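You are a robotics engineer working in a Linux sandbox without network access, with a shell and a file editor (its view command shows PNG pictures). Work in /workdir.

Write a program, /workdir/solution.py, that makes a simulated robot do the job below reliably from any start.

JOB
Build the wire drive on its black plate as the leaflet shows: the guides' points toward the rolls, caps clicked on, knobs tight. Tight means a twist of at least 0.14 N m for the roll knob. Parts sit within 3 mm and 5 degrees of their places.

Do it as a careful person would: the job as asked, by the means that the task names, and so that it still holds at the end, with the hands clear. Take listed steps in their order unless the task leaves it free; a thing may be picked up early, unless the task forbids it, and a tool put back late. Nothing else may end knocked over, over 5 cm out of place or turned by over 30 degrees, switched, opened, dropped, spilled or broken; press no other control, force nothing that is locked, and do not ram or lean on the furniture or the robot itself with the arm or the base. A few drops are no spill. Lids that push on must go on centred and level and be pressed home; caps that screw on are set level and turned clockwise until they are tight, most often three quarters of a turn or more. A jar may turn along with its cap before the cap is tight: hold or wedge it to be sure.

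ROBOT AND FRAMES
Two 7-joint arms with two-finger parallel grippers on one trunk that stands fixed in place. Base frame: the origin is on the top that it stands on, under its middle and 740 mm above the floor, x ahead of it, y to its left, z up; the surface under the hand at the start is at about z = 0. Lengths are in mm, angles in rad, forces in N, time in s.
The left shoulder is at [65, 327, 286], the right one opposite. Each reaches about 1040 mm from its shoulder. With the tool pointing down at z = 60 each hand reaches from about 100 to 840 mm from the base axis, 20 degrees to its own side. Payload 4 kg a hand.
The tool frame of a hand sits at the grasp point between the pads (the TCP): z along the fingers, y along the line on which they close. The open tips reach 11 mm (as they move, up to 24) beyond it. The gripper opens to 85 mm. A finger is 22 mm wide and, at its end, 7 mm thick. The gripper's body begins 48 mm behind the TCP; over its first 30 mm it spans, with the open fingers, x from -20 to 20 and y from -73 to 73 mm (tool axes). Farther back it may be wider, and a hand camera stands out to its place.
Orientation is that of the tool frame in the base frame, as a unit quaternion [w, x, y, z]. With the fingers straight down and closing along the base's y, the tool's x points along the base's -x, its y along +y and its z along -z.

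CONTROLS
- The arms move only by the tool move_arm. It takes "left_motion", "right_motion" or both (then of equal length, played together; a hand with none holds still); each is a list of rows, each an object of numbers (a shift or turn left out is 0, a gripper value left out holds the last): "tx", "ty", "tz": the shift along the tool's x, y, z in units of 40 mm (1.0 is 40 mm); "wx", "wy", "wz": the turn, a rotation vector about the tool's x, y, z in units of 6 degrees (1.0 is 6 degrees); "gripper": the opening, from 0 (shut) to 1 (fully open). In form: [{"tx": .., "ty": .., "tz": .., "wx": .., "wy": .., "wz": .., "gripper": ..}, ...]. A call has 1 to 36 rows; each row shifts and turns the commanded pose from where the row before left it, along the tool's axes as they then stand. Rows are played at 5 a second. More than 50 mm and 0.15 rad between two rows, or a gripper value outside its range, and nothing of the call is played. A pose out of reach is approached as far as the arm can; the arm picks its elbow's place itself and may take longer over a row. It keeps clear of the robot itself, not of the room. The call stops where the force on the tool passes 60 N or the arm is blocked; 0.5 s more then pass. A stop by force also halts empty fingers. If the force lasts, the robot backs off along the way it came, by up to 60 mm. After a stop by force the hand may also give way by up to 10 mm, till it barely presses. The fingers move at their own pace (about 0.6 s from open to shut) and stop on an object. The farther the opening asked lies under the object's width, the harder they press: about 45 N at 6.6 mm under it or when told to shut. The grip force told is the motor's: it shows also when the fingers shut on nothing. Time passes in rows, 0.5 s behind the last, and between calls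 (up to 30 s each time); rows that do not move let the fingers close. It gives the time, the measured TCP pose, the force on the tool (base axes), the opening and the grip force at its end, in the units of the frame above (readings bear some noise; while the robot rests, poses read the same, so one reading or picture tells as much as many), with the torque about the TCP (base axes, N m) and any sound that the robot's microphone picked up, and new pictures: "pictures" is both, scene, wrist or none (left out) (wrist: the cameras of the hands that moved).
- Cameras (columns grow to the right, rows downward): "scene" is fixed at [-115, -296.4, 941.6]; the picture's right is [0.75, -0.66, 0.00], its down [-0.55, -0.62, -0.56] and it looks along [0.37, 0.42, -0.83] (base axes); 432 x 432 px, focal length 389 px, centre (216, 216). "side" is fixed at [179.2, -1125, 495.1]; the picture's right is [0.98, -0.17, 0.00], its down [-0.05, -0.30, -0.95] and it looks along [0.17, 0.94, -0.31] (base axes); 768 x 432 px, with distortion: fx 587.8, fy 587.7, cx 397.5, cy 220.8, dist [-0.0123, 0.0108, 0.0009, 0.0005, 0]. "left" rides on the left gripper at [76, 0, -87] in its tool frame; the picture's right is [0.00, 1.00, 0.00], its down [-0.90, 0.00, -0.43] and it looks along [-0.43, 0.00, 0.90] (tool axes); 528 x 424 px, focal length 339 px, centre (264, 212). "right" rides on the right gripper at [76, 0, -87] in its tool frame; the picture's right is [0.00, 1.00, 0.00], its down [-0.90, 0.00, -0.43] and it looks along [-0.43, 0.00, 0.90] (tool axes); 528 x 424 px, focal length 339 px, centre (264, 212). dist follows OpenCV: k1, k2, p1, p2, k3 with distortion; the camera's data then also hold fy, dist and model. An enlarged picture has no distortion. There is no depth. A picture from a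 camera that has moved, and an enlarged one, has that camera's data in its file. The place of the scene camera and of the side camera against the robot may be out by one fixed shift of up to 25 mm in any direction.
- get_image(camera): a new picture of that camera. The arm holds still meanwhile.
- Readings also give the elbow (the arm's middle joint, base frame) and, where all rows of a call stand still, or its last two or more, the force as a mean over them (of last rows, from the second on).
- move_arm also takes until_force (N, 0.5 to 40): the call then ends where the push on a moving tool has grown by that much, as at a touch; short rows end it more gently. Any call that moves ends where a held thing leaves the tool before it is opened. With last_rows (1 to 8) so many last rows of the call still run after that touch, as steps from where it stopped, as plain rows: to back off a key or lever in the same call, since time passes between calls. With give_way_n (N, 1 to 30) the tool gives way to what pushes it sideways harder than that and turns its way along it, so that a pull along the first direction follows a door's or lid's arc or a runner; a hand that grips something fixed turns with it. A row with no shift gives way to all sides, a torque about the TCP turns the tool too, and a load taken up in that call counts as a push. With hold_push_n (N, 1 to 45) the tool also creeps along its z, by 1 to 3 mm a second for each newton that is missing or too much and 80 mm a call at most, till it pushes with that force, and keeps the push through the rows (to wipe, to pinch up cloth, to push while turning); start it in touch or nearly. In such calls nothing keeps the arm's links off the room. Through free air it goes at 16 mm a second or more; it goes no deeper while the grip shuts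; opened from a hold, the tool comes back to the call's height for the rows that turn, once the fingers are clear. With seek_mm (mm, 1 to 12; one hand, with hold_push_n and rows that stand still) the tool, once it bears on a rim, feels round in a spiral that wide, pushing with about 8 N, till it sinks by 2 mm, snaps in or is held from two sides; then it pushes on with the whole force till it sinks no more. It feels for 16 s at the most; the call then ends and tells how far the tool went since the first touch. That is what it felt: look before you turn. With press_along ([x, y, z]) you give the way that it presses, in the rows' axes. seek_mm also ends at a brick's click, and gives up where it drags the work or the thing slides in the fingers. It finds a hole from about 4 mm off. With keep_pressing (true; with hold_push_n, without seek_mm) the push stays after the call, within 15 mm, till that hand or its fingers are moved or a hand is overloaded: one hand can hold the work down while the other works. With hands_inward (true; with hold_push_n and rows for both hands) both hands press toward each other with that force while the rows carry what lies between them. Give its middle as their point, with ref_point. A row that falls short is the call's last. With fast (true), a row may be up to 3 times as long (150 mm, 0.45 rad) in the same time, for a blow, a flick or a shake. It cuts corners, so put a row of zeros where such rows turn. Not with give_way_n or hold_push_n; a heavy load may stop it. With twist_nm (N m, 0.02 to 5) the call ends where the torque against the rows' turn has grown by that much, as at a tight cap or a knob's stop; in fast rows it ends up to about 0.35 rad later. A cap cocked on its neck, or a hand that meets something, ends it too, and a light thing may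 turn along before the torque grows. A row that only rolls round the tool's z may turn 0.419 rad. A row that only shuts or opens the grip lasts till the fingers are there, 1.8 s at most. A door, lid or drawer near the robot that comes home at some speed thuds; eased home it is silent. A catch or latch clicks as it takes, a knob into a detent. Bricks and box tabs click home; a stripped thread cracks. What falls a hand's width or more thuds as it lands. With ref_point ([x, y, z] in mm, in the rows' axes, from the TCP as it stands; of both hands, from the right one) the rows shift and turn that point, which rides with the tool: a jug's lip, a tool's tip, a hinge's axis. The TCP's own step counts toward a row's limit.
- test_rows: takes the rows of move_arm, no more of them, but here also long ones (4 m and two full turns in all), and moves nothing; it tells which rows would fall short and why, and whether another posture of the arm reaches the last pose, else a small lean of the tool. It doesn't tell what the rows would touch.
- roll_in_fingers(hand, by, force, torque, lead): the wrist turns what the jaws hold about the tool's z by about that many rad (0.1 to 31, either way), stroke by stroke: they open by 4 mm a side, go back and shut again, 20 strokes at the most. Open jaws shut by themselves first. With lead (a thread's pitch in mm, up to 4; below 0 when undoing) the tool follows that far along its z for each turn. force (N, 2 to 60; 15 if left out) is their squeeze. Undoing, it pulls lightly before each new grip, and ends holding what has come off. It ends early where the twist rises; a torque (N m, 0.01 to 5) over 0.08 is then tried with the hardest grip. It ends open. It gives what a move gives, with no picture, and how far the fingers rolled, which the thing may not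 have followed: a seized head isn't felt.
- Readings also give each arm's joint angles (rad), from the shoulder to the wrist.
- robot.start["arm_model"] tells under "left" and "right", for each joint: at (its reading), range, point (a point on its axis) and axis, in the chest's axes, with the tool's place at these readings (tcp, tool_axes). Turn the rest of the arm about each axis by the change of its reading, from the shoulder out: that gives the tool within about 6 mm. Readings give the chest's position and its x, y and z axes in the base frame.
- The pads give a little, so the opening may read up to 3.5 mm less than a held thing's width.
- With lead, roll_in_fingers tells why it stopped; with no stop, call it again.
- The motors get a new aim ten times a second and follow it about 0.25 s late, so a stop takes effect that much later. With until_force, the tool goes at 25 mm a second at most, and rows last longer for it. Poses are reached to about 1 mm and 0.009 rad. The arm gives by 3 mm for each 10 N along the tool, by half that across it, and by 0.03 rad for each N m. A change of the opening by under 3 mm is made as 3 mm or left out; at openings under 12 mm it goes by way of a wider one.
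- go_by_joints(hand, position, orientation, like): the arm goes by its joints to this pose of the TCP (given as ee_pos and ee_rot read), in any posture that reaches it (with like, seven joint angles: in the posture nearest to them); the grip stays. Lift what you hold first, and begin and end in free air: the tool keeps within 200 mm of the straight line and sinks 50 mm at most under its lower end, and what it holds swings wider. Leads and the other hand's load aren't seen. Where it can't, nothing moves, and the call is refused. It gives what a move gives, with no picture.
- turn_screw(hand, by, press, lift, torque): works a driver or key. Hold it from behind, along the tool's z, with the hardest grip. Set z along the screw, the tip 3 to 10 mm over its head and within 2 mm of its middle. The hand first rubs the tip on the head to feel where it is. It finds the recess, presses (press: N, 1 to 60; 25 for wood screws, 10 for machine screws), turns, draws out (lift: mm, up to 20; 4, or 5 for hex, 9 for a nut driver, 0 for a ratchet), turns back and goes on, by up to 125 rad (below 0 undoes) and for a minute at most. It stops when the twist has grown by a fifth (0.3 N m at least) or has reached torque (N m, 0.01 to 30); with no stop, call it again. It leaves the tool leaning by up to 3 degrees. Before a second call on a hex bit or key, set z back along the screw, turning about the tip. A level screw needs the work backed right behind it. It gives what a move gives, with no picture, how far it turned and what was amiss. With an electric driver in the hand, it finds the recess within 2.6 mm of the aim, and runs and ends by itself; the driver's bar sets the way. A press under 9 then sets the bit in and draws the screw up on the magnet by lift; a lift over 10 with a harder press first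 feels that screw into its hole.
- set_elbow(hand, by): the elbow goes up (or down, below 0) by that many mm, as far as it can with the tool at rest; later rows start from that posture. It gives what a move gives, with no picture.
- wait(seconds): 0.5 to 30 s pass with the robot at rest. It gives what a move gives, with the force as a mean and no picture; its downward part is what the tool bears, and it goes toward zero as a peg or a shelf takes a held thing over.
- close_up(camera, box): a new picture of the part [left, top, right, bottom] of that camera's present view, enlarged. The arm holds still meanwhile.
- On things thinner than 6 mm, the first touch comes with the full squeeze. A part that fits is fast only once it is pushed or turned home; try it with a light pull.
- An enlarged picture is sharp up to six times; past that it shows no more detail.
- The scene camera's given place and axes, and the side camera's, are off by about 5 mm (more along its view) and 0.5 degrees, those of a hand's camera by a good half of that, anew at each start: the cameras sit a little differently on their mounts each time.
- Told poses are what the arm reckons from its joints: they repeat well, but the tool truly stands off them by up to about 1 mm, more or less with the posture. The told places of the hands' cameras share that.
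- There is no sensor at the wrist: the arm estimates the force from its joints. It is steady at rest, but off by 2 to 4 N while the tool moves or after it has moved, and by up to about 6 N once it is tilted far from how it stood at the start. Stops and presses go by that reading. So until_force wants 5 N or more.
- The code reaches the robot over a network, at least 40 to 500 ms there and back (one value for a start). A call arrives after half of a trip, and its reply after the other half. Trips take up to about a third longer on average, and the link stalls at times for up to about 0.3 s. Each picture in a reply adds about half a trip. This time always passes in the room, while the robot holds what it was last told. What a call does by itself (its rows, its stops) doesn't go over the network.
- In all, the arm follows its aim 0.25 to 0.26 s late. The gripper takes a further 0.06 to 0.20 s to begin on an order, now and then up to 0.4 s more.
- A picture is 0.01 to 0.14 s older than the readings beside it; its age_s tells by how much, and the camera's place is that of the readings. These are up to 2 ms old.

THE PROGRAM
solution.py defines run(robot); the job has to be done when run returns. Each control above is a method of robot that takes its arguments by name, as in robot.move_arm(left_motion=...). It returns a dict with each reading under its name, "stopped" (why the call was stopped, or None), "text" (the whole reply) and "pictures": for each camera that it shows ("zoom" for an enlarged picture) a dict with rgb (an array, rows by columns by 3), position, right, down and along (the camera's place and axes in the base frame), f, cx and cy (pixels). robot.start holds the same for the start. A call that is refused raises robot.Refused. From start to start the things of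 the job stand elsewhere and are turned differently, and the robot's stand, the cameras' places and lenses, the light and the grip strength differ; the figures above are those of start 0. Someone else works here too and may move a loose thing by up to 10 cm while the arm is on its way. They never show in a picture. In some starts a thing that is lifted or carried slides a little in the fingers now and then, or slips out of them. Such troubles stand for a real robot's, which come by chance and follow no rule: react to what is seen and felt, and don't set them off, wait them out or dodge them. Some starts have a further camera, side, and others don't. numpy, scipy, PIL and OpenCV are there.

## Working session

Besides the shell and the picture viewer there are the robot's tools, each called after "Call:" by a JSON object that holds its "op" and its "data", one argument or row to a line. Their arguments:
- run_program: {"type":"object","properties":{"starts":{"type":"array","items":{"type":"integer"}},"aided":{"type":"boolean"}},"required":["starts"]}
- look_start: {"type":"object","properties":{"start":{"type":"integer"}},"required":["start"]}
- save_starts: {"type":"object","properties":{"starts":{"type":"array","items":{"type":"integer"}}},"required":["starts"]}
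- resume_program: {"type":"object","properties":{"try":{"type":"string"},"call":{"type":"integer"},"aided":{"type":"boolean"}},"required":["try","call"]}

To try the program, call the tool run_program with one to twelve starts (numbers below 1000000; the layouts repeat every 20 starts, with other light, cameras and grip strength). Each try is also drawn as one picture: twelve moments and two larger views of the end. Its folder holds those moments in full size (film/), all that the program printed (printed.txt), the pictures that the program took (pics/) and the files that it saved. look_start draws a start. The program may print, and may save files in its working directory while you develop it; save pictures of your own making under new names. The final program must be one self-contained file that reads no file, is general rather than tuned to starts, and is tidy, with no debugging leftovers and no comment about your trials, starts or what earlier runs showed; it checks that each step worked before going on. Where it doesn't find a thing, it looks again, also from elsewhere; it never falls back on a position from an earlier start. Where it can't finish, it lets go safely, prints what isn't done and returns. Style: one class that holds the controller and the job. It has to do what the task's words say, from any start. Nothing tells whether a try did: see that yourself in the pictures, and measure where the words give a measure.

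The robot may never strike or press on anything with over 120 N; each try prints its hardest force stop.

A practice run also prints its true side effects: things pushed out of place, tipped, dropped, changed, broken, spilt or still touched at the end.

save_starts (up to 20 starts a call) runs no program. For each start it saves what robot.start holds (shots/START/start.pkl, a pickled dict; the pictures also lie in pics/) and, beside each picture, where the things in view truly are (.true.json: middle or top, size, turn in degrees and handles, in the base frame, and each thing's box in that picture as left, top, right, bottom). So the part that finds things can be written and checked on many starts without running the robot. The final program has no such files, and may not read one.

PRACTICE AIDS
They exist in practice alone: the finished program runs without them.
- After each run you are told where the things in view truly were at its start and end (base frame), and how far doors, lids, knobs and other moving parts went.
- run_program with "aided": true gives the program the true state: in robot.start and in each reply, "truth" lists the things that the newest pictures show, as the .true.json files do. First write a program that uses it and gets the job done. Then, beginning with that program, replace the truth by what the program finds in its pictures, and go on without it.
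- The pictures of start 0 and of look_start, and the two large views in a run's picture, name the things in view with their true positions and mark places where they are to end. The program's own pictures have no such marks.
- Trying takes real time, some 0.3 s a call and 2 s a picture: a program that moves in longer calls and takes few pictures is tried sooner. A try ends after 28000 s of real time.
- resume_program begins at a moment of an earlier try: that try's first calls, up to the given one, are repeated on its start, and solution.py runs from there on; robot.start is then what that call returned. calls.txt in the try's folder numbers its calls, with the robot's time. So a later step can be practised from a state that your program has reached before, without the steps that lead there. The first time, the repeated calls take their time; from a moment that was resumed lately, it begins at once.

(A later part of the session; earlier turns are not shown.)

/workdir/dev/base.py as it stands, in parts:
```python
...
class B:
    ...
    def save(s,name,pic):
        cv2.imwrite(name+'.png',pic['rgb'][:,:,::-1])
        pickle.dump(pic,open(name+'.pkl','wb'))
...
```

Call:
{"op": "run_program", "data": {
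  "starts": [159,160,161,162,163,164,165,166,167,168,169,170]
}}

```text
start 159: the program ran to its end; ended at 1187 s after 416 calls; force stops 0; side effects: none; picture: runs/052_start159/film.png
truly, at the start (base frame, mm): drive gear middle [376.0, 247.0, 12.0], turned -107.0 degrees; roll gear middle [221.0, 244.0, 12.0], turned -43.0 degrees; grooved feed roll middle [155.0, -129.0, 7.0], turned -33.0 degrees; roll gear middle [253.0, 80.0, 12.0], turned -80.0 degrees; grooved feed roll middle [242.0, -539.0, 7.0], turned 40.0 degrees; roll gear middle [338.0, 63.0, 12.0], turned 85.0 degrees; plain feed roll middle [224.0, -323.0, 7.0], turned 118.0 degrees; roll gear middle [124.0, 89.0, 12.0], turned 40.0 degrees; plain feed roll middle [81.0, -82.0, 7.0], turned 124.0 degrees; inlet wire guide middle [133.0, 11.0, 21.0], turned -5.0 degrees; middle wire guide middle [270.0, 129.0, 21.0], turned 5.0 degrees; outlet wire guide middle [99.0, 188.0, 21.0], turned 80.0 degrees; roll knob middle [153.0, -387.0, 14.0], turned -43.0 degrees; roll knob middle [478.0, -416.0, 14.0], turned -38.0 degrees; axle cap middle [104.0, -204.0, 8.0], turned 25.0 degrees; axle cap middle [302.0, -409.0, 8.0], turned -2.0 degrees
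truly, at the end (base frame, mm): drive gear middle [242.0, -110.0, 62.0], turned -90.0 degrees; roll gear middle [315.0, -145.0, 62.0], turned -43.0 degrees; grooved feed roll middle [273.0, -75.0, 67.0], turned -34.0 degrees; roll gear middle [274.0, -75.0, 62.0], turned -80.0 degrees; grooved feed roll middle [274.0, -145.0, 67.0], turned -141.0 degrees; roll gear middle [274.0, -145.0, 62.0], turned 115.0 degrees; plain feed roll middle [314.0, -75.0, 67.0], turned 177.0 degrees; roll gear middle [314.0, -75.0, 62.0], turned 54.0 degrees; plain feed roll middle [314.0, -145.0, 67.0], turned -146.0 degrees; inlet wire guide middle [294.0, -37.0, 71.0], turned -90.0 degrees; middle wire guide middle [294.0, -110.0, 71.0], turned 89.0 degrees; outlet wire guide middle [294.0, -183.0, 71.0], turned 90.0 degrees; roll knob middle [273.0, -145.0, 88.0], turned -27.0 degrees; roll knob middle [273.0, -75.0, 88.0], turned -21.0 degrees; axle cap middle [314.0, -145.0, 82.0], turned 10.0 degrees; axle cap middle [242.0, -110.0, 82.0], turned 59.0 degrees
Starting over with the back right gear: what was taken for a roll gear is a knob.

start 160: the program ran to its end; ended at 1354 s after 497 calls; force stops 0; side effects: none; picture: runs/052_start160/film.png
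truly, at the start (base frame, mm): drive gear middle [203.0, 44.0, 12.0], turned 70.0 degrees; roll gear middle [382.0, 409.0, 12.0], turned -43.0 degrees; grooved feed roll middle [422.0, -119.0, 7.0], turned 32.0 degrees; roll gear middle [280.0, 546.0, 12.0], turned 132.0 degrees; grooved feed roll middle [114.0, -76.0, 7.0], turned -138.0 degrees; roll gear middle [153.0, 138.0, 12.0], turned 49.0 degrees; plain feed roll middle [553.0, -204.0, 7.0], turned 137.0 degrees; roll gear middle [456.0, 220.0, 12.0], turned 84.0 degrees; plain feed roll middle [139.0, -216.0, 7.0], turned 78.0 degrees; inlet wire guide middle [276.0, 319.0, 21.0], turned 89.0 degrees; middle wire guide middle [554.0, 386.0, 21.0], turned 71.0 degrees; outlet wire guide middle [229.0, 143.0, 21.0], turned -172.0 degrees; roll knob middle [290.0, -129.0, 14.0], turned -48.0 degrees; roll knob middle [410.0, -314.0, 14.0], turned 60.0 degrees; axle cap middle [353.0, -86.0, 8.0], turned -173.0 degrees; axle cap middle [189.0, -40.0, 8.0], turned -24.0 degrees
truly, at the end (base frame, mm): drive gear middle [342.0, 90.0, 62.0], turned 90.0 degrees; roll gear middle [374.0, 55.0, 62.0], turned -13.0 degrees; grooved feed roll middle [374.0, 55.0, 67.0], turned -26.0 degrees; roll gear middle [414.0, 125.0, 62.0], turned 177.0 degrees; grooved feed roll middle [373.0, 126.0, 67.0], turned -11.0 degrees; roll gear middle [373.0, 125.0, 62.0], turned 93.0 degrees; plain feed roll middle [414.0, 56.0, 67.0], turned -119.0 degrees; roll gear middle [414.0, 56.0, 62.0], turned 143.0 degrees; plain feed roll middle [414.0, 125.0, 67.0], turned 94.0 degrees; inlet wire guide middle [394.0, 164.0, 71.0], turned -90.0 degrees; middle wire guide middle [394.0, 90.0, 71.0], turned -90.0 degrees; outlet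 wire guide middle [394.0, 17.0, 71.0], turned 90.0 degrees; roll knob middle [373.0, 55.0, 88.0], turned -47.0 degrees; roll knob middle [373.0, 125.0, 88.0], turned 62.0 degrees; axle cap middle [342.0, 90.0, 82.0], turned -158.0 degrees; axle cap middle [414.0, 55.0, 82.0], turned -24.0 degrees
Starting over with the drive gear: the fingers missed the drive gear.
Starting over with the left grooved roll: the grooved roll slipped out of the fingers.
Starting over with the left grooved roll: the grooved roll isn't where it was seen.
Starting over with the left grooved roll: the grooved roll doesn't go in.

start 161: the program ran to its end; ended at 1164 s after 424 calls; force stops 0; side effects: none; picture: runs/052_start161/film.png
truly, at the start (base frame, mm): drive gear middle [375.0, 172.0, 12.0], turned -26.0 degrees; roll gear middle [156.0, 290.0, 12.0], turned 38.0 degrees; grooved feed roll middle [198.0, -280.0, 7.0], turned -40.0 degrees; roll gear middle [577.0, 263.0, 12.0], turned -74.0 degrees; grooved feed roll middle [460.0, -233.0, 7.0], turned -88.0 degrees; roll gear middle [468.0, 144.0, 12.0], turned -50.0 degrees; plain feed roll middle [510.0, -411.0, 7.0], turned -88.0 degrees; roll gear middle [165.0, -40.0, 12.0], turned -22.0 degrees; plain feed roll middle [394.0, -241.0, 7.0], turned -178.0 degrees; inlet wire guide middle [220.0, 402.0, 21.0], turned 166.0 degrees; middle wire guide middle [376.0, 397.0, 21.0], turned 77.0 degrees; outlet wire guide middle [267.0, 315.0, 21.0], turned 142.0 degrees; roll knob middle [264.0, 112.0, 14.0], turned 26.0 degrees; roll knob middle [461.0, 71.0, 14.0], turned 100.0 degrees; axle cap middle [303.0, -244.0, 8.0], turned -55.0 degrees; axle cap middle [301.0, -189.0, 8.0], turned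 -151.0 degrees
truly, at the end (base frame, mm): drive gear middle [342.0, -10.0, 62.0], turned -1.0 degrees; roll gear middle [414.0, -45.0, 62.0], turned -22.0 degrees; grooved feed roll middle [374.0, -45.0, 67.0], turned 64.0 degrees; roll gear middle [415.0, 25.0, 62.0], turned -119.0 degrees; grooved feed roll middle [373.0, 25.0, 67.0], turned -88.0 degrees; roll gear middle [374.0, -45.0, 62.0], turned -80.0 degrees; plain feed roll middle [415.0, -45.0, 67.0], turned -89.0 degrees; roll gear middle [373.0, 25.0, 62.0], turned 8.0 degrees; plain feed roll middle [415.0, 26.0, 67.0], turned 152.0 degrees; inlet wire guide middle [394.0, 63.0, 71.0], turned -90.0 degrees; middle wire guide middle [394.0, -10.0, 71.0], turned 90.0 degrees; outlet wire guide middle [394.0, -83.0, 71.0], turned 90.0 degrees; roll knob middle [373.0, 25.0, 88.0], turned 25.0 degrees; roll knob middle [374.0, -45.0, 88.0], turned 104.0 degrees; axle cap middle [342.0, -10.0, 82.0], turned -55.0 degrees; axle cap middle [415.0, -45.0, 82.0], turned -91.0 degrees

start 162: the program ran to its end; ended at 1170 s after 416 calls; force stops 0; side effects: none; picture: runs/052_start162/film.png
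truly, at the start (base frame, mm): drive gear middle [502.0, 17.0, 12.0], turned -125.0 degrees; roll gear middle [166.0, -52.0, 12.0], turned 129.0 degrees; grooved feed roll middle [284.0, -252.0, 7.0], turned -17.0 degrees; roll gear middle [360.0, 258.0, 12.0], turned 102.0 degrees; grooved feed roll middle [204.0, -322.0, 7.0], turned 21.0 degrees; roll gear middle [330.0, 162.0, 12.0], turned -95.0 degrees; plain feed roll middle [514.0, -134.0, 7.0], turned -179.0 degrees; roll gear middle [510.0, 110.0, 12.0], turned 133.0 degrees; plain feed roll middle [515.0, -389.0, 7.0], turned -53.0 degrees; inlet wire guide middle [563.0, 312.0, 21.0], turned -78.0 degrees; middle wire guide middle [430.0, 93.0, 21.0], turned -171.0 degrees; outlet wire guide middle [282.0, -13.0, 21.0], turned -154.0 degrees; roll knob middle [253.0, -74.0, 14.0], turned -142.0 degrees; roll knob middle [268.0, -318.0, 14.0], turned 89.0 degrees; axle cap middle [220.0, -174.0, 8.0], turned -23.0 degrees; axle cap middle [249.0, -388.0, 8.0], turned 108.0 degrees
truly, at the end (base frame, mm): drive gear middle [342.0, -110.0, 62.0], turned -90.0 degrees; roll gear middle [374.0, -145.0, 62.0], turned 98.0 degrees; grooved feed roll middle [373.0, -75.0, 67.0], turned 147.0 degrees; roll gear middle [415.0, -75.0, 62.0], turned 103.0 degrees; grooved feed roll middle [374.0, -144.0, 67.0], turned 109.0 degrees; roll gear middle [373.0, -75.0, 62.0], turned -65.0 degrees; plain feed roll middle [415.0, -75.0, 67.0], turned -149.0 degrees; roll gear middle [414.0, -145.0, 62.0], turned 133.0 degrees; plain feed roll middle [414.0, -146.0, 67.0], turned 32.0 degrees; inlet wire guide middle [394.0, -37.0, 71.0], turned -90.0 degrees; middle wire guide middle [394.0, -110.0, 71.0], turned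 90.0 degrees; outlet wire guide middle [394.0, -183.0, 71.0], turned 90.0 degrees; roll knob middle [373.0, -75.0, 88.0], turned -140.0 degrees; roll knob middle [373.0, -145.0, 88.0], turned 91.0 degrees; axle cap middle [414.0, -145.0, 82.0], turned 52.0 degrees; axle cap middle [342.0, -110.0, 82.0], turned 94.0 degrees
Starting over with the right grooved roll: the grooved roll slipped out of the fingers.

start 163: the program ran to its end; ended at 1345 s after 425 calls; force stops 0; side effects: none; picture: runs/052_start163/film.png
truly, at the start (base frame, mm): drive gear middle [282.0, 385.0, 12.0], turned -28.0 degrees; roll gear middle [127.0, 84.0, 12.0], turned -65.0 degrees; grooved feed roll middle [187.0, -85.0, 7.0], turned 138.0 degrees; roll gear middle [282.0, 293.0, 12.0], turned 175.0 degrees; grooved feed roll middle [305.0, -238.0, 7.0], turned -121.0 degrees; roll gear middle [400.0, 398.0, 12.0], turned 40.0 degrees; plain feed roll middle [396.0, -207.0, 7.0], turned 164.0 degrees; roll gear middle [289.0, 528.0, 12.0], turned 120.0 degrees; plain feed roll middle [292.0, -72.0, 7.0], turned -167.0 degrees; inlet wire guide middle [168.0, 235.0, 21.0], turned -52.0 degrees; middle wire guide middle [472.0, 511.0, 21.0], turned 92.0 degrees; outlet wire guide middle [571.0, 435.0, 21.0], turned -35.0 degrees; roll knob middle [545.0, -245.0, 14.0], turned -124.0 degrees; roll knob middle [141.0, -160.0, 14.0], turned 86.0 degrees; axle cap middle [399.0, -43.0, 8.0], turned 24.0 degrees; axle cap middle [302.0, -172.0, 8.0], turned 129.0 degrees
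truly, at the end (base frame, mm): drive gear middle [292.0, 90.0, 62.0], turned 0.0 degrees; roll gear middle [364.0, 125.0, 62.0], turned -66.0 degrees; grooved feed roll middle [324.0, 125.0, 67.0], turned -29.0 degrees; roll gear middle [365.0, 55.0, 62.0], turned 173.0 degrees; grooved feed roll middle [324.0, 56.0, 67.0], turned -122.0 degrees; roll gear middle [324.0, 125.0, 62.0], turned 25.0 degrees; plain feed roll middle [365.0, 54.0, 67.0], turned 135.0 degrees; roll gear middle [324.0, 55.0, 62.0], turned 120.0 degrees; plain feed roll middle [364.0, 126.0, 67.0], turned -91.0 degrees; inlet wire guide middle [344.0, 163.0, 71.0], turned -90.0 degrees; middle wire guide middle [344.0, 90.0, 71.0], turned 90.0 degrees; outlet wire guide middle [344.0, 17.0, 71.0], turned 90.0 degrees; roll knob middle [323.0, 125.0, 88.0], turned -124.0 degrees; roll knob middle [323.0, 55.0, 88.0], turned 135.0 degrees; axle cap middle [292.0, 90.0, 82.0], turned 39.0 degrees; axle cap middle [364.0, 125.0, 82.0], turned 130.0 degrees
Starting over with the inlet guide: the inlet guide slipped out of the fingers.

start 164: the program ran to its end; ended at 1087 s after 417 calls; force stops 0; side effects: none; picture: runs/052_start164/film.png
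truly, at the start (base frame, mm): drive gear middle [311.0, 277.0, 12.0], turned -169.0 degrees; roll gear middle [257.0, -164.0, 12.0], turned 165.0 degrees; grooved feed roll middle [207.0, -246.0, 7.0], turned -31.0 degrees; roll gear middle [266.0, 109.0, 12.0], turned -73.0 degrees; grooved feed roll middle [409.0, -163.0, 7.0], turned -16.0 degrees; roll gear middle [249.0, 42.0, 12.0], turned 160.0 degrees; plain feed roll middle [514.0, -339.0, 7.0], turned -150.0 degrees; roll gear middle [154.0, 302.0, 12.0], turned 78.0 degrees; plain feed roll middle [392.0, -308.0, 7.0], turned -176.0 degrees; inlet wire guide middle [327.0, 141.0, 21.0], turned 60.0 degrees; middle wire guide middle [392.0, 130.0, 21.0], turned 32.0 degrees; outlet wire guide middle [466.0, 33.0, 21.0], turned 96.0 degrees; roll knob middle [276.0, -241.0, 14.0], turned -45.0 degrees; roll knob middle [494.0, -67.0, 14.0], turned -138.0 degrees; axle cap middle [258.0, -344.0, 8.0], turned -97.0 degrees; axle cap middle [449.0, -249.0, 8.0], turned -158.0 degrees
truly, at the end (base frame, mm): drive gear middle [342.0, -10.0, 62.0], turned 180.0 degrees; roll gear middle [415.0, 25.0, 62.0], turned -166.0 degrees; grooved feed roll middle [374.0, -46.0, 67.0], turned -1.0 degrees; roll gear middle [374.0, -45.0, 62.0], turned -103.0 degrees; grooved feed roll middle [373.0, 25.0, 67.0], turned 42.0 degrees; roll gear middle [373.0, 25.0, 62.0], turned -142.0 degrees; plain feed roll middle [415.0, -45.0, 67.0], turned -177.0 degrees; roll gear middle [415.0, -45.0, 62.0], turned 125.0 degrees; plain feed roll middle [415.0, 25.0, 67.0], turned 57.0 degrees; inlet wire guide middle [394.0, 63.0, 71.0], turned -90.0 degrees; middle wire guide middle [394.0, -10.0, 71.0], turned -90.0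 degrees; outlet wire guide middle [394.0, -83.0, 71.0], turned 90.0 degrees; roll knob middle [373.0, 25.0, 88.0], turned -42.0 degrees; roll knob middle [373.0, -45.0, 88.0], turned -138.0 degrees; axle cap middle [342.0, -10.0, 82.0], turned -97.0 degrees; axle cap middle [414.0, 25.0, 82.0], turned -112.0 degrees
Starting over with the front left gear: the fingers missed the roll gear.

start 165: the program ran to its end; ended at 1239 s after 466 calls; force stops 0; side effects: none; picture: runs/052_start165/film.png
truly, at the start (base frame, mm): drive gear middle [110.0, 174.0, 12.0], turned -155.0 degrees; roll gear middle [357.0, 376.0, 12.0], turned 36.0 degrees; grooved feed roll middle [192.0, -128.0, 7.0], turned 19.0 degrees; roll gear middle [360.0, 293.0, 12.0], turned 94.0 degrees; grooved feed roll middle [455.0, -99.0, 7.0], turned -49.0 degrees; roll gear middle [123.0, -38.0, 12.0], turned -91.0 degrees; plain feed roll middle [186.0, 85.0, 7.0], turned -43.0 degrees; roll gear middle [227.0, 401.0, 12.0], turned -161.0 degrees; plain feed roll middle [460.0, -311.0, 7.0], turned 34.0 degrees; inlet wire guide middle [187.0, 18.0, 21.0], turned 167.0 degrees; middle wire guide middle [572.0, 350.0, 21.0], turned 132.0 degrees; outlet wire guide middle [428.0, 250.0, 21.0], turned 82.0 degrees; roll knob middle [254.0, -272.0, 14.0], turned 94.0 degrees; roll knob middle [432.0, 95.0, 14.0], turned -106.0 degrees; axle cap middle [290.0, -175.0, 8.0], turned -57.0 degrees; axle cap middle [434.0, -193.0, 8.0], turned 18.0 degrees
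truly, at the end (base frame, mm): drive gear middle [292.0, -10.0, 62.0], turned -89.0 degrees; roll gear middle [364.0, 25.0, 62.0], turned 87.0 degrees; grooved feed roll middle [324.0, -45.0, 67.0], turned 49.0 degrees; roll gear middle [324.0, -45.0, 62.0], turned 122.0 degrees; grooved feed roll middle [324.0, 25.0, 67.0], turned -19.0 degrees; roll gear middle [324.0, 25.0, 62.0], turned -137.0 degrees; plain feed roll middle [364.0, -45.0, 67.0], turned -79.0 degrees; roll gear middle [364.0, -45.0, 62.0], turned 155.0 degrees; plain feed roll middle [365.0, 25.0, 67.0], turned 64.0 degrees; inlet wire guide middle [344.0, 63.0, 71.0], turned -90.0 degrees; middle wire guide middle [344.0, -10.0, 71.0], turned 90.0 degrees; outlet wire guide middle [344.0, -83.0, 71.0], turned 90.0 degrees; roll knob middle [323.0, -45.0, 88.0], turned 96.0 degrees; roll knob middle [323.0, 25.0, 88.0], turned -106.0 degrees; axle cap middle [364.0, -45.0, 82.0], turned -75.0 degrees; axle cap middle [364.0, 25.0, 82.0], turned 16.0 degrees
Starting over with the left plain roll: the plain roll doesn't go in.
Starting over with the left cap: the fingers missed the cap.

start 166: the program ran to its end; ended at 1167 s after 436 calls; force stops 0; side effects: none; picture: runs/052_start166/film.png
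truly, at the start (base frame, mm): drive gear middle [287.0, 297.0, 12.0], turned 134.0 degrees; roll gear middle [142.0, 373.0, 12.0], turned 104.0 degrees; grooved feed roll middle [294.0, -361.0, 7.0], turned -108.0 degrees; roll gear middle [110.0, 58.0, 12.0], turned 19.0 degrees; grooved feed roll middle [182.0, -135.0, 7.0], turned -106.0 degrees; roll gear middle [259.0, 402.0, 12.0], turned 52.0 degrees; plain feed roll middle [136.0, -39.0, 7.0], turned 94.0 degrees; roll gear middle [410.0, 197.0, 12.0], turned -98.0 degrees; plain feed roll middle [223.0, 34.0, 7.0], turned 83.0 degrees; inlet wire guide middle [487.0, 337.0, 21.0], turned 79.0 degrees; middle wire guide middle [319.0, 187.0, 21.0], turned -52.0 degrees; outlet wire guide middle [516.0, 425.0, 21.0], turned -48.0 degrees; roll knob middle [435.0, 137.0, 14.0], turned 50.0 degrees; roll knob middle [363.0, -160.0, 14.0], turned 110.0 degrees; axle cap middle [224.0, -254.0, 8.0], turned -100.0 degrees; axle cap middle [374.0, -239.0, 8.0], turned -97.0 degrees
truly, at the end (base frame, mm): drive gear middle [292.0, 40.0, 62.0], turned 180.0 degrees; roll gear middle [365.0, 5.0, 62.0], turned 104.0 degrees; grooved feed roll middle [323.0, 5.0, 67.0], turned -33.0 degrees; roll gear middle [323.0, 5.0, 62.0], turned 64.0 degrees; grooved feed roll middle [324.0, 75.0, 67.0], turned 89.0 degrees; roll gear middle [364.0, 75.0, 62.0], turned 112.0 degrees; plain feed roll middle [365.0, 5.0, 67.0], turned 79.0 degrees; roll gear middle [324.0, 75.0, 62.0], turned -84.0 degrees; plain feed roll middle [364.0, 76.0, 67.0], turned -69.0 degrees; inlet wire guide middle [344.0, 113.0, 71.0], turned -90.0 degrees; middle wire guide middle [344.0, 40.0, 71.0], turned 90.0 degrees; outlet wire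 guide middle [344.0, -33.0, 71.0], turned 90.0 degrees; roll knob middle [323.0, 5.0, 88.0], turned 52.0 degrees; roll knob middle [323.0, 75.0, 88.0], turned 131.0 degrees; axle cap middle [364.0, 75.0, 82.0], turned -55.0 degrees; axle cap middle [364.0, 5.0, 82.0], turned -82.0 degrees
Starting over with the back left gear: the roll gear isn't where it was seen.

start 167: the program ran to its end; ended at 1113 s after 454 calls; force stops 0; side effects: none; picture: runs/052_start167/film.png
truly, at the start (base frame, mm): drive gear middle [303.0, 230.0, 12.0], turned -67.0 degrees; roll gear middle [218.0, 206.0, 12.0], turned -78.0 degrees; grooved feed roll middle [373.0, -114.0, 7.0], turned 24.0 degrees; roll gear middle [424.0, 345.0, 12.0], turned 19.0 degrees; grooved feed roll middle [283.0, -93.0, 7.0], turned 156.0 degrees; roll gear middle [190.0, 422.0, 12.0], turned 141.0 degrees; plain feed roll middle [114.0, 38.0, 7.0], turned 1.0 degrees; roll gear middle [248.0, 333.0, 12.0], turned 133.0 degrees; plain feed roll middle [385.0, -283.0, 7.0], turned 98.0 degrees; inlet wire guide middle [141.0, 155.0, 21.0], turned -71.0 degrees; middle wire guide middle [183.0, 348.0, 21.0], turned -90.0 degrees; outlet wire guide middle [408.0, 72.0, 21.0], turned 74.0 degrees; roll knob middle [169.0, -135.0, 14.0], turned 49.0 degrees; roll knob middle [88.0, -57.0, 14.0], turned -128.0 degrees; axle cap middle [284.0, -158.0, 8.0], turned -168.0 degrees; axle cap middle [346.0, -402.0, 8.0], turned 55.0 degrees
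truly, at the end (base frame, mm): drive gear middle [242.0, 40.0, 62.0], turned 1.0 degrees; roll gear middle [273.0, 5.0, 62.0], turned -46.0 degrees; grooved feed roll middle [273.0, 76.0, 67.0], turned 33.0 degrees; roll gear middle [273.0, 75.0, 62.0], turned 18.0 degrees; grooved feed roll middle [273.0, 5.0, 67.0], turned 65.0 degrees; roll gear middle [315.0, 5.0, 62.0], turned -164.0 degrees; plain feed roll middle [315.0, 4.0, 67.0], turned -57.0 degrees; roll gear middle [314.0, 75.0, 62.0], turned 179.0 degrees; plain feed roll middle [314.0, 74.0, 67.0], turned 145.0 degrees; inlet wire guide middle [294.0, 113.0, 71.0], turned -90.0 degrees; middle wire guide middle [294.0, 40.0, 71.0], turned -90.0 degrees; outlet wire guide middle [294.0, -33.0, 71.0], turned 90.0 degrees; roll knob middle [273.0, 75.0, 88.0], turned 46.0 degrees; roll knob middle [273.0, 5.0, 88.0], turned -135.0 degrees; axle cap middle [314.0, 5.0, 82.0], turned -107.0 degrees; axle cap middle [314.0, 75.0, 82.0], turned 53.0 degrees
Starting over with the front left gear: the fingers missed the roll gear.
Starting over with the left grooved roll: the grooved roll slipped out of the fingers.

start 168: the program ran to its end; ended at 1204 s after 410 calls; force stops 0; side effects: none; picture: runs/052_start168/film.png
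truly, at the start (base frame, mm): drive gear middle [552.0, 403.0, 12.0], turned 139.0 degrees; roll gear middle [450.0, 232.0, 12.0], turned -105.0 degrees; grooved feed roll middle [261.0, -25.0, 7.0], turned 98.0 degrees; roll gear middle [224.0, 128.0, 12.0], turned -45.0 degrees; grooved feed roll middle [473.0, -294.0, 7.0], turned -89.0 degrees; roll gear middle [322.0, 483.0, 12.0], turned 19.0 degrees; plain feed roll middle [481.0, -182.0, 7.0], turned 75.0 degrees; roll gear middle [624.0, 519.0, 12.0], turned 58.0 degrees; plain feed roll middle [185.0, -87.0, 7.0], turned 81.0 degrees; inlet wire guide middle [325.0, 311.0, 21.0], turned -22.0 degrees; middle wire guide middle [306.0, 252.0, 21.0], turned -100.0 degrees; outlet wire guide middle [160.0, 391.0, 21.0], turned -48.0 degrees; roll knob middle [485.0, 140.0, 14.0], turned -131.0 degrees; roll knob middle [426.0, -357.0, 14.0], turned 151.0 degrees; axle cap middle [346.0, -348.0, 8.0], turned -8.0 degrees; axle cap middle [513.0, 41.0, 8.0], turned 34.0 degrees
truly, at the end (base frame, mm): drive gear middle [342.0, 90.0, 62.0], turned -180.0 degrees; roll gear middle [374.0, 55.0, 62.0], turned -74.0 degrees; grooved feed roll middle [373.0, 126.0, 67.0], turned 98.0 degrees; roll gear middle [415.0, 125.0, 62.0], turned -30.0 degrees; grooved feed roll middle [374.0, 54.0, 67.0], turned -90.0 degrees; roll gear middle [373.0, 125.0, 62.0], turned -26.0 degrees; plain feed roll middle [414.0, 56.0, 67.0], turned -179.0 degrees; roll gear middle [414.0, 55.0, 62.0], turned 12.0 degrees; plain feed roll middle [415.0, 125.0, 67.0], turned 81.0 degrees; inlet wire guide middle [394.0, 163.0, 71.0], turned -90.0 degrees; middle wire guide middle [394.0, 90.0, 71.0], turned -91.0 degrees; outlet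 wire guide middle [394.0, 17.0, 71.0], turned 90.0 degrees; roll knob middle [373.0, 55.0, 88.0], turned -127.0 degrees; roll knob middle [373.0, 125.0, 88.0], turned 153.0 degrees; axle cap middle [342.0, 90.0, 82.0], turned 6.0 degrees; axle cap middle [414.0, 55.0, 82.0], turned 34.0 degrees

start 169: the program ran to its end; ended at 1131 s after 435 calls; force stops 0; side effects: none; picture: runs/052_start169/film.png
truly, at the start (base frame, mm): drive gear middle [298.0, 284.0, 12.0], turned 66.0 degrees; roll gear middle [266.0, -218.0, 12.0], turned 151.0 degrees; grooved feed roll middle [292.0, -300.0, 7.0], turned -98.0 degrees; roll gear middle [227.0, 255.0, 12.0], turned 4.0 degrees; grooved feed roll middle [516.0, -34.0, 7.0], turned 113.0 degrees; roll gear middle [621.0, 302.0, 12.0], turned -140.0 degrees; plain feed roll middle [232.0, -47.0, 7.0], turned -147.0 degrees; roll gear middle [275.0, 76.0, 12.0], turned 38.0 degrees; plain feed roll middle [513.0, -384.0, 7.0], turned -77.0 degrees; inlet wire guide middle [211.0, 110.0, 21.0], turned 122.0 degrees; middle wire guide middle [466.0, 342.0, 21.0], turned -174.0 degrees; outlet wire guide middle [147.0, 345.0, 21.0], turned -90.0 degrees; roll knob middle [379.0, -223.0, 14.0], turned -165.0 degrees; roll knob middle [313.0, -137.0, 14.0], turned 55.0 degrees; axle cap middle [206.0, -386.0, 8.0], turned 129.0 degrees; axle cap middle [455.0, -245.0, 8.0], turned -106.0 degrees
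truly, at the end (base frame, mm): drive gear middle [342.0, -10.0, 62.0], turned 90.0 degrees; roll gear middle [415.0, -45.0, 62.0], turned 151.0 degrees; grooved feed roll middle [374.0, -46.0, 67.0], turned -64.0 degrees; roll gear middle [374.0, 25.0, 62.0], turned 31.0 degrees; grooved feed roll middle [374.0, 26.0, 67.0], turned 145.0 degrees; roll gear middle [415.0, 25.0, 62.0], turned -167.0 degrees; plain feed roll middle [414.0, 25.0, 67.0], turned -147.0 degrees; roll gear middle [374.0, -45.0, 62.0], turned 10.0 degrees; plain feed roll middle [415.0, -45.0, 67.0], turned 32.0 degrees; inlet wire guide middle [394.0, 63.0, 71.0], turned -89.0 degrees; middle wire guide middle [394.0, -10.0, 71.0], turned -90.0 degrees; outlet wire guide middle [394.0, -82.0, 71.0], turned 90.0 degrees; roll knob middle [374.0, -45.0, 88.0], turned -120.0 degrees; roll knob middle [373.0, 25.0, 88.0], turned 55.0 degrees; axle cap middle [342.0, -10.0, 82.0], turned 114.0 degrees; axle cap middle [414.0, 25.0, 82.0], turned -121.0 degrees
Starting over with the right plain roll: the fingers missed the plain roll.

start 170: the program ran to its end; ended at 1277 s after 490 calls; force stops 0; side effects: none; picture: runs/052_start170/film.png
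truly, at the start (base frame, mm): drive gear middle [343.0, 213.0, 12.0], turned -113.0 degrees; roll gear middle [171.0, 84.0, 12.0], turned -29.0 degrees; grooved feed roll middle [145.0, 7.0, 7.0], turned -77.0 degrees; roll gear middle [421.0, 283.0, 12.0], turned 176.0 degrees; grooved feed roll middle [233.0, -432.0, 7.0], turned 98.0 degrees; roll gear middle [422.0, 82.0, 12.0], turned -84.0 degrees; plain feed roll middle [153.0, -117.0, 7.0], turned -102.0 degrees; roll gear middle [265.0, 149.0, 12.0], turned -48.0 degrees; plain feed roll middle [52.0, -110.0, 7.0], turned -159.0 degrees; inlet wire guide middle [288.0, 285.0, 21.0], turned 141.0 degrees; middle wire guide middle [233.0, 367.0, 21.0], turned -31.0 degrees; outlet wire guide middle [161.0, 170.0, 21.0], turned -172.0 degrees; roll knob middle [408.0, -459.0, 14.0], turned 65.0 degrees; roll knob middle [204.0, 8.0, 14.0], turned 87.0 degrees; axle cap middle [251.0, -178.0, 8.0], turned 68.0 degrees; axle cap middle [164.0, -189.0, 8.0], turned -5.0 degrees
truly, at the end (base frame, mm): drive gear middle [292.0, -10.0, 62.0], turned -90.0 degrees; roll gear middle [323.0, 25.0, 62.0], turned -75.0 degrees; grooved feed roll middle [324.0, 25.0, 66.0], turned -47.0 degrees; roll gear middle [364.0, 25.0, 62.0], turned 146.0 degrees; grooved feed roll middle [323.0, -46.0, 67.0], turned 170.0 degrees; roll gear middle [365.0, -45.0, 62.0], turned -83.0 degrees; plain feed roll middle [364.0, 26.0, 67.0], turned -102.0 degrees; roll gear middle [323.0, -45.0, 62.0], turned -19.0 degrees; plain feed roll middle [365.0, -45.0, 67.0], turned -158.0 degrees; inlet wire guide middle [344.0, 63.0, 71.0], turned -90.0 degrees; middle wire guide middle [344.0, -10.0, 71.0], turned -90.0 degrees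; outlet wire guide middle [344.0, -83.0, 71.0], turned 90.0 degrees; roll knob middle [324.0, -45.0, 88.0], turned 46.0 degrees; roll knob middle [323.0, 25.0, 88.0], turned 76.0 degrees; axle cap middle [365.0, -45.0, 82.0], turned 130.0 degrees; axle cap middle [292.0, -10.0, 82.0], turned -3.0 degrees
Starting over with the drive gear: the drive gear slipped out of the fingers.
Starting over with the drive gear: the drive gear doesn't sit as it should.
Starting over with the middle guide: the middle guide slipped out of the fingers.
Starting over with the right knob: the fingers missed the knob.
Starting over with the right knob: the knob isn't where it was seen.
```

```bash
cd /workdir; mkdir -p dev/final_052 && cp solution.py dev/final_052/ && mkdir -p dev/src_052 && cp src/* dev/src_052/; ls runs/052_start170 runs/052_start170/film | head -40; grep -n -i "roll_in" runs/052_start170/calls.txt | head; tail -5 runs/052_start170/calls.txt; cat runs/052_start170/printed.txt; ls runs/052_start170/pics | tail -8
```

```text
runs/052_start170:
calls.txt
film
film.png
pics
printed.txt
solution.py

runs/052_start170/film:
00_0s.png
01_38s.png
02_80s.png
03_105s.png
04_169s.png
05_247s.png
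06_354s.png
07_491s.png
08_674s.png
09_849s.png
10_1032s.png
11_1277s.png
439:439 848.6 s roll_in_fingers
440:440 920.0 s roll_in_fingers
441:441 970.9 s roll_in_fingers
484:484 1145.0 s roll_in_fingers
485:485 1204.5 s roll_in_fingers
486:486 1266.5 s roll_in_fingers
486 1266.5 s roll_in_fingers
487 1267.6 s move_arm
488 1268.8 s move_arm
489 1270.9 s move_arm
490 1276.6 s go_by_joints
Starting over with the drive gear: the drive gear slipped out of the fingers.
Starting over with the drive gear: the drive gear doesn't sit as it should.
Starting over with the middle guide: the middle guide slipped out of the fingers.
Starting over with the right knob: the fingers missed the knob.
Starting over with the right knob: the knob isn't where it was seen.
523_right.json
523_right.png
524_zoom.json
524_zoom.png
530_right.json
530_right.png
531_zoom.json
531_zoom.png
```

View /workdir/runs/052_start170/film.png

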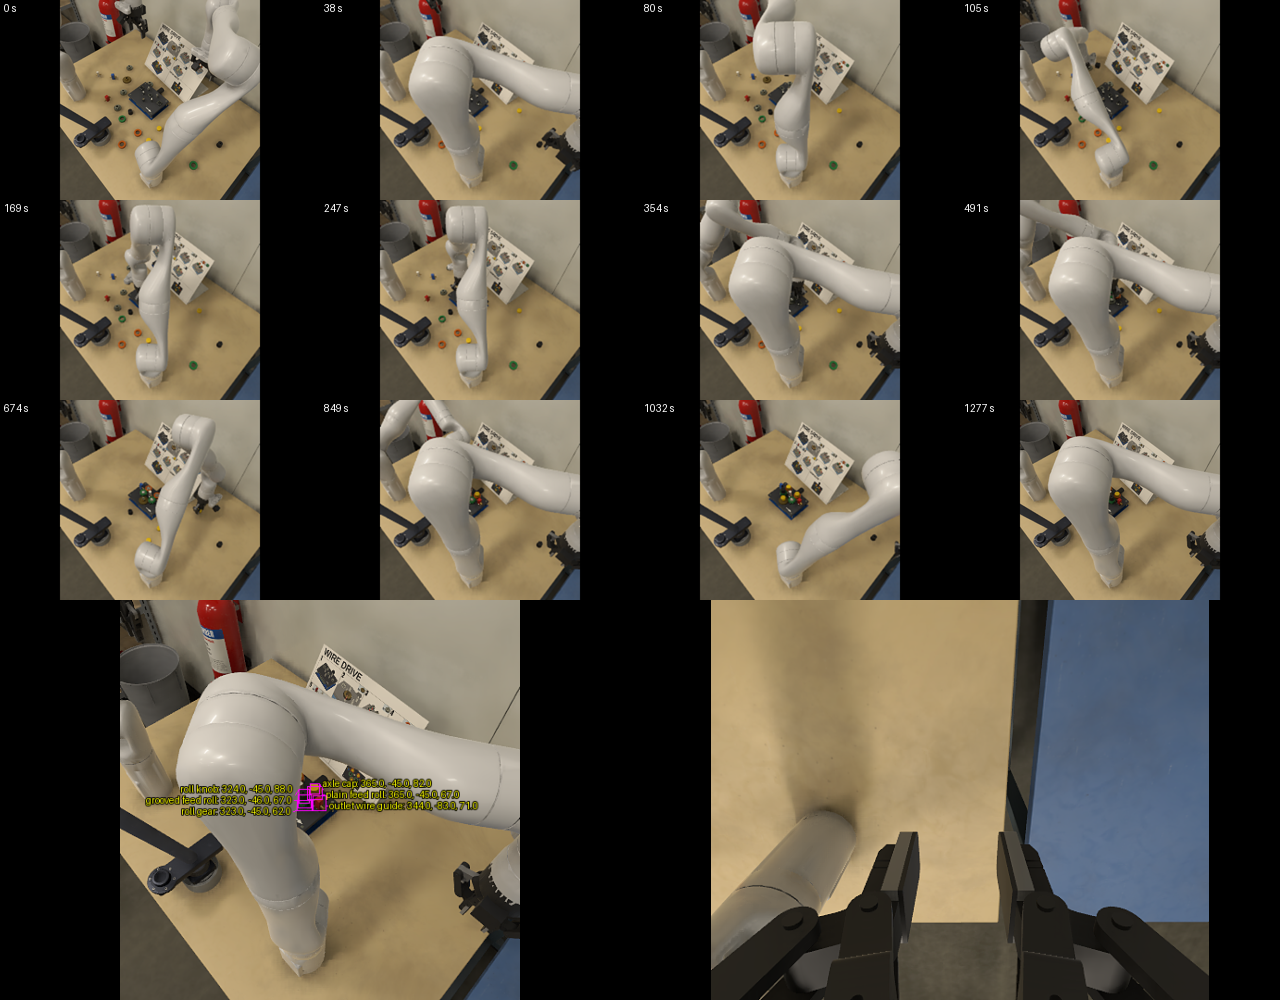

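```bash
cd /workdir; cat > /tmp/ends.py <<'EOF'
import glob,sys
from PIL import Image, ImageDraw
ds=sorted(glob.glob('/workdir/runs/'+sys.argv[1]+'_start*'))
W,H=440,353
sheet=Image.new('RGB',(W*4,H*3))
for k,d in enumerate(ds):
    f=sorted(glob.glob(d+'/pics/*_left.png')+glob.glob(d+'/pics/*_right.png'),key=lambda p:int(p.split('/')[-1].split('_')[0]))[-1]
    im=Image.open(f).convert('RGB').resize((W,H),Image.LANCZOS)
    ImageDraw.Draw(im).text((4,4),d.split('_')[-1],fill=(255,0,255))
    sheet.paste(im,(k%4*W,k//4*H))
sheet.save('/workdir/dev/ends_'+sys.argv[1]+'.png')
EOF
python3 /tmp/ends.py 052; for d in runs/052_start*; do echo $d $(grep -c roll_in $d/calls.txt); done; cmp solution.py runs/052_start170/solution.py && echo same
```

```text
runs/052_start159 6
runs/052_start160 6
runs/052_start161 6
runs/052_start162 6
runs/052_start163 6
runs/052_start164 6
runs/052_start165 6
runs/052_start166 6
runs/052_start167 6
runs/052_start168 6
runs/052_start169 6
runs/052_start170 6
same
```

View /workdir/dev/ends_052.png

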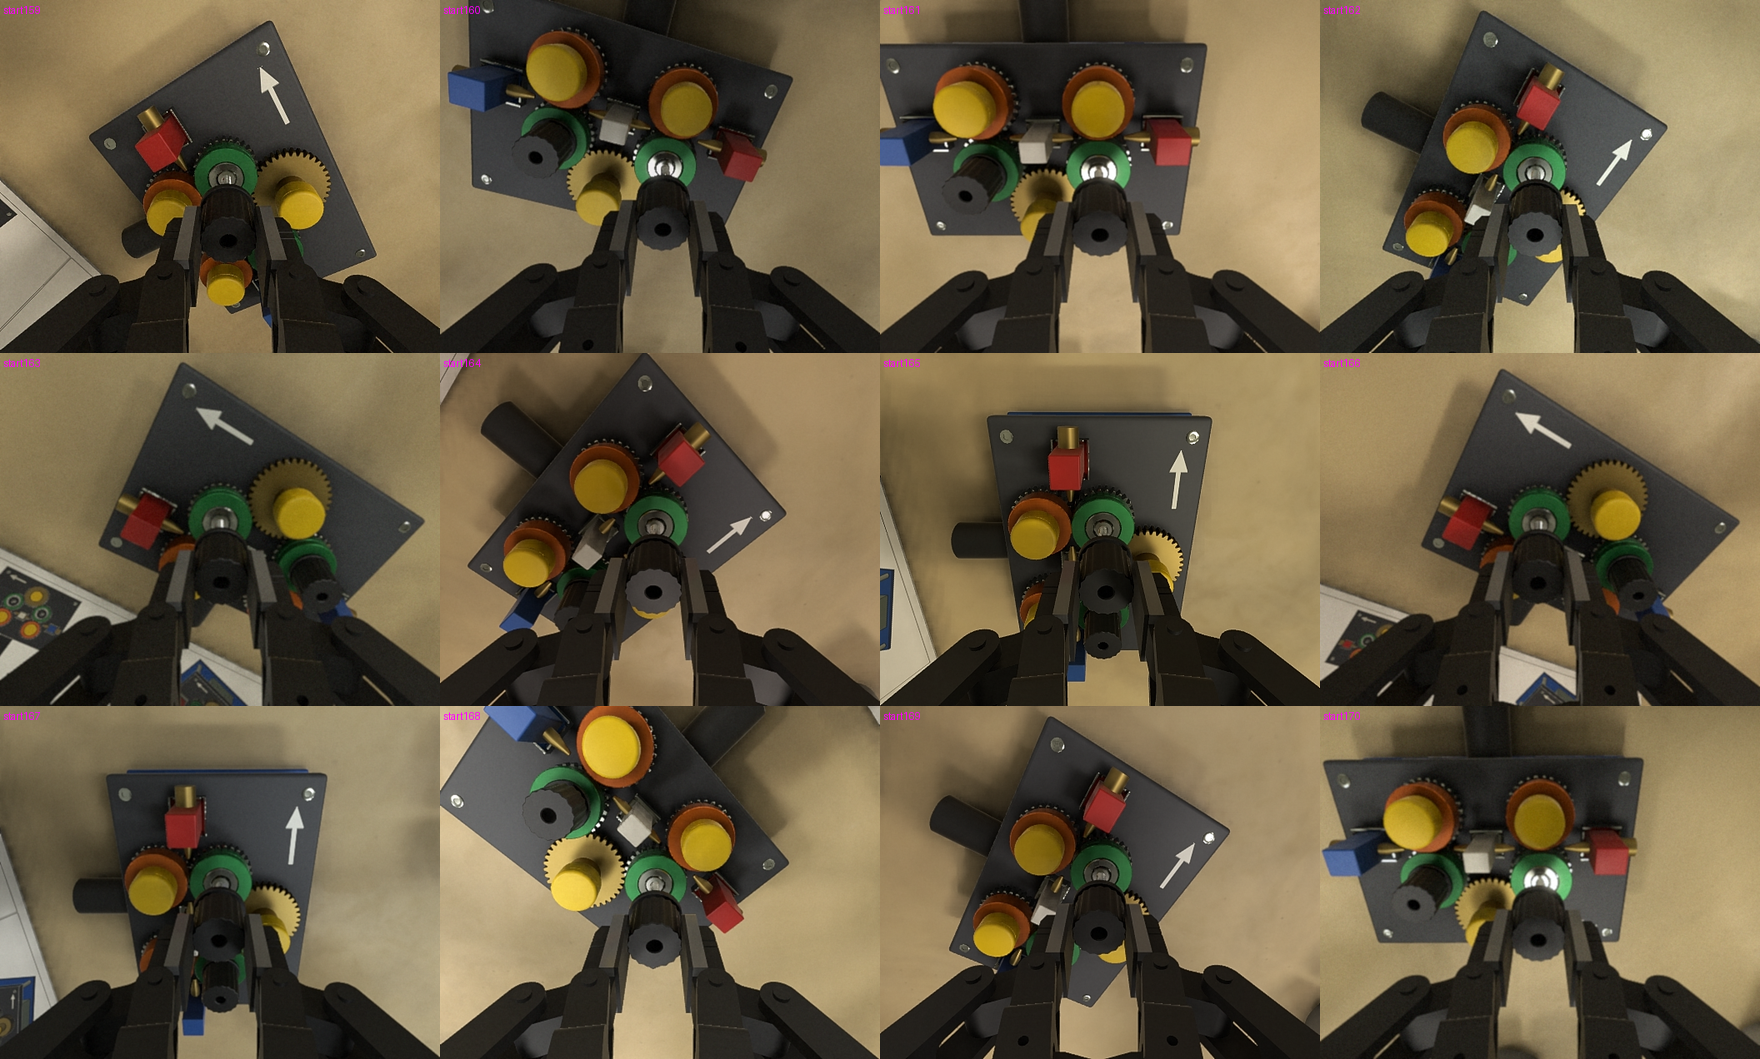

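```bash
cd /workdir; python3 - <<'EOF'
import glob
from PIL import Image, ImageDraw
d='/workdir/runs/052_start163'
fs=sorted(glob.glob(d+'/pics/*_left.png')+glob.glob(d+'/pics/*_right.png'),key=lambda p:int(p.split('/')[-1].split('_')[0]))[-6:]
W,H=528,424
sheet=Image.new('RGB',(W*3,H*2))
for k,f in enumerate(fs):
    im=Image.open(f).convert('RGB').resize((W,H)); ImageDraw.Draw(im).text((4,4),f.split('/')[-1],fill=(255,0,255)); sheet.paste(im,(k%3*W,k//3*H))
sheet.save('/workdir/dev/ends_163.png')
EOF
grep -h -A1 "> roll" runs/051_start15[0-8]/log.txt | grep TEXT | sed 's/.*TEXT//' | cut -c1-330 | grep -i -E "twist|torque|N m" | head -8; cat runs/052_start*/printed.txt | sed 's/.*: the //; s/.*: what/what/' | sed -E 's/(drive gear|roll gear|grooved roll|plain roll|inlet guide|middle guide|outlet guide|cap|knob)/X/g' | sort | uniq -c; grep -l slipped runs/052_start*/printed.txt
```

```text
 [t: 908.8 fingers rolled: 6.964 strokes: 5 stopped: the twist at the wrist rose to the torque asked for]
 [t: 1136.0 fingers rolled: 6.964 strokes: 5 stopped: the twist at the wrist rose to the torque asked for]
 [t: 855.2 fingers rolled: 7.871 strokes: 5 stopped: the twist at the wrist rose to the torque asked for]
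 [t: 1067.6 fingers rolled: 6.964 strokes: 5 stopped: the twist at the wrist rose to the torque asked for]
 [t: 983.1 fingers rolled: 7.418 strokes: 5 stopped: the twist at the wrist rose to the torque asked for]
 [t: 1220.3 fingers rolled: 5.585 strokes: 4 stopped: the twist at the wrist rose to the torque asked for]
 [t: 1025.3 fingers rolled: 3.822 strokes: 4 stopped: the twist at the wrist rose to the torque asked for]
 [t: 1248.9 fingers rolled: 7.871 strokes: 5 stopped: the twist at the wrist rose to the torque asked for]
      2 X doesn't go in.
      1 X doesn't sit as it should.
      3 X isn't where it was seen.
      6 X slipped out of the fingers.
      6 fingers missed the X.
      1 what was taken for a X is a X.
runs/052_start160/printed.txt
runs/052_start162/printed.txt
runs/052_start163/printed.txt
runs/052_start167/printed.txt
runs/052_start170/printed.txt
```

View /workdir/dev/ends_163.png

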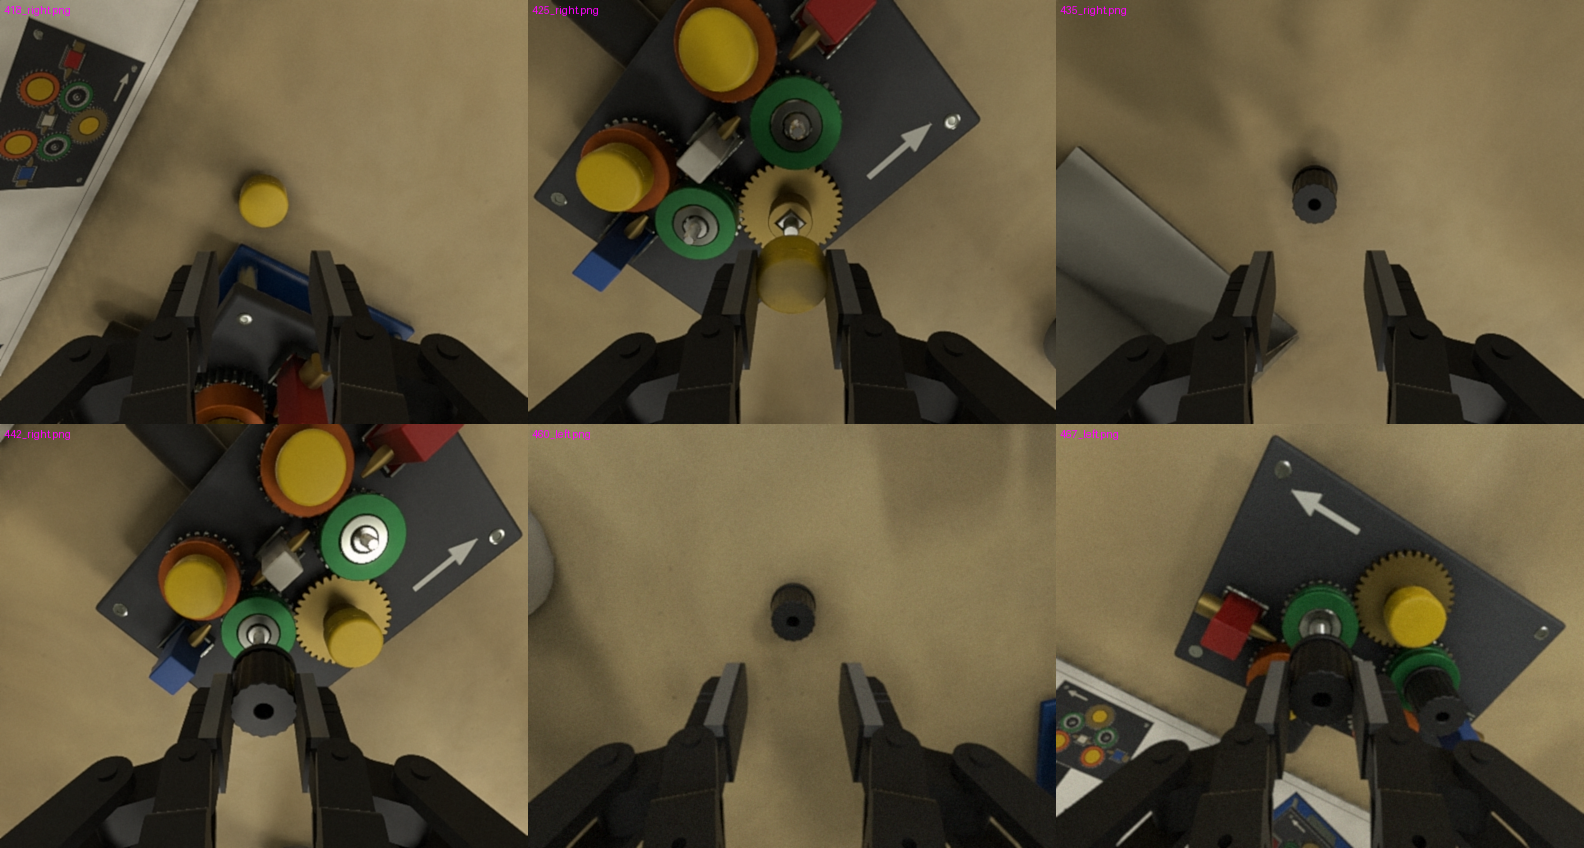

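```bash
cd /workdir; grep -n -E "open\(|pickle|truth|DEV|HARNESS|TODO|imwrite|import os" solution.py; grep -c "^class " solution.py; grep -n "print(" solution.py; tail -4 solution.py; cmp solution.py runs/052_start159/solution.py && echo "identical to the tested file"
```

```text
1
1616:                        print(f"No {place.kind} is to be seen within reach.")
1626:                print(f"Starting over with the {place.name}: {trouble}.")
1639:            print(f"Stopped: {trouble}.")
1644:            print("Not fitted:", ", ".join(place.name for place in PLACES if place not in self.built))


def run(robot):
    WireDriveBuilder(robot).build()
identical to the tested file
```

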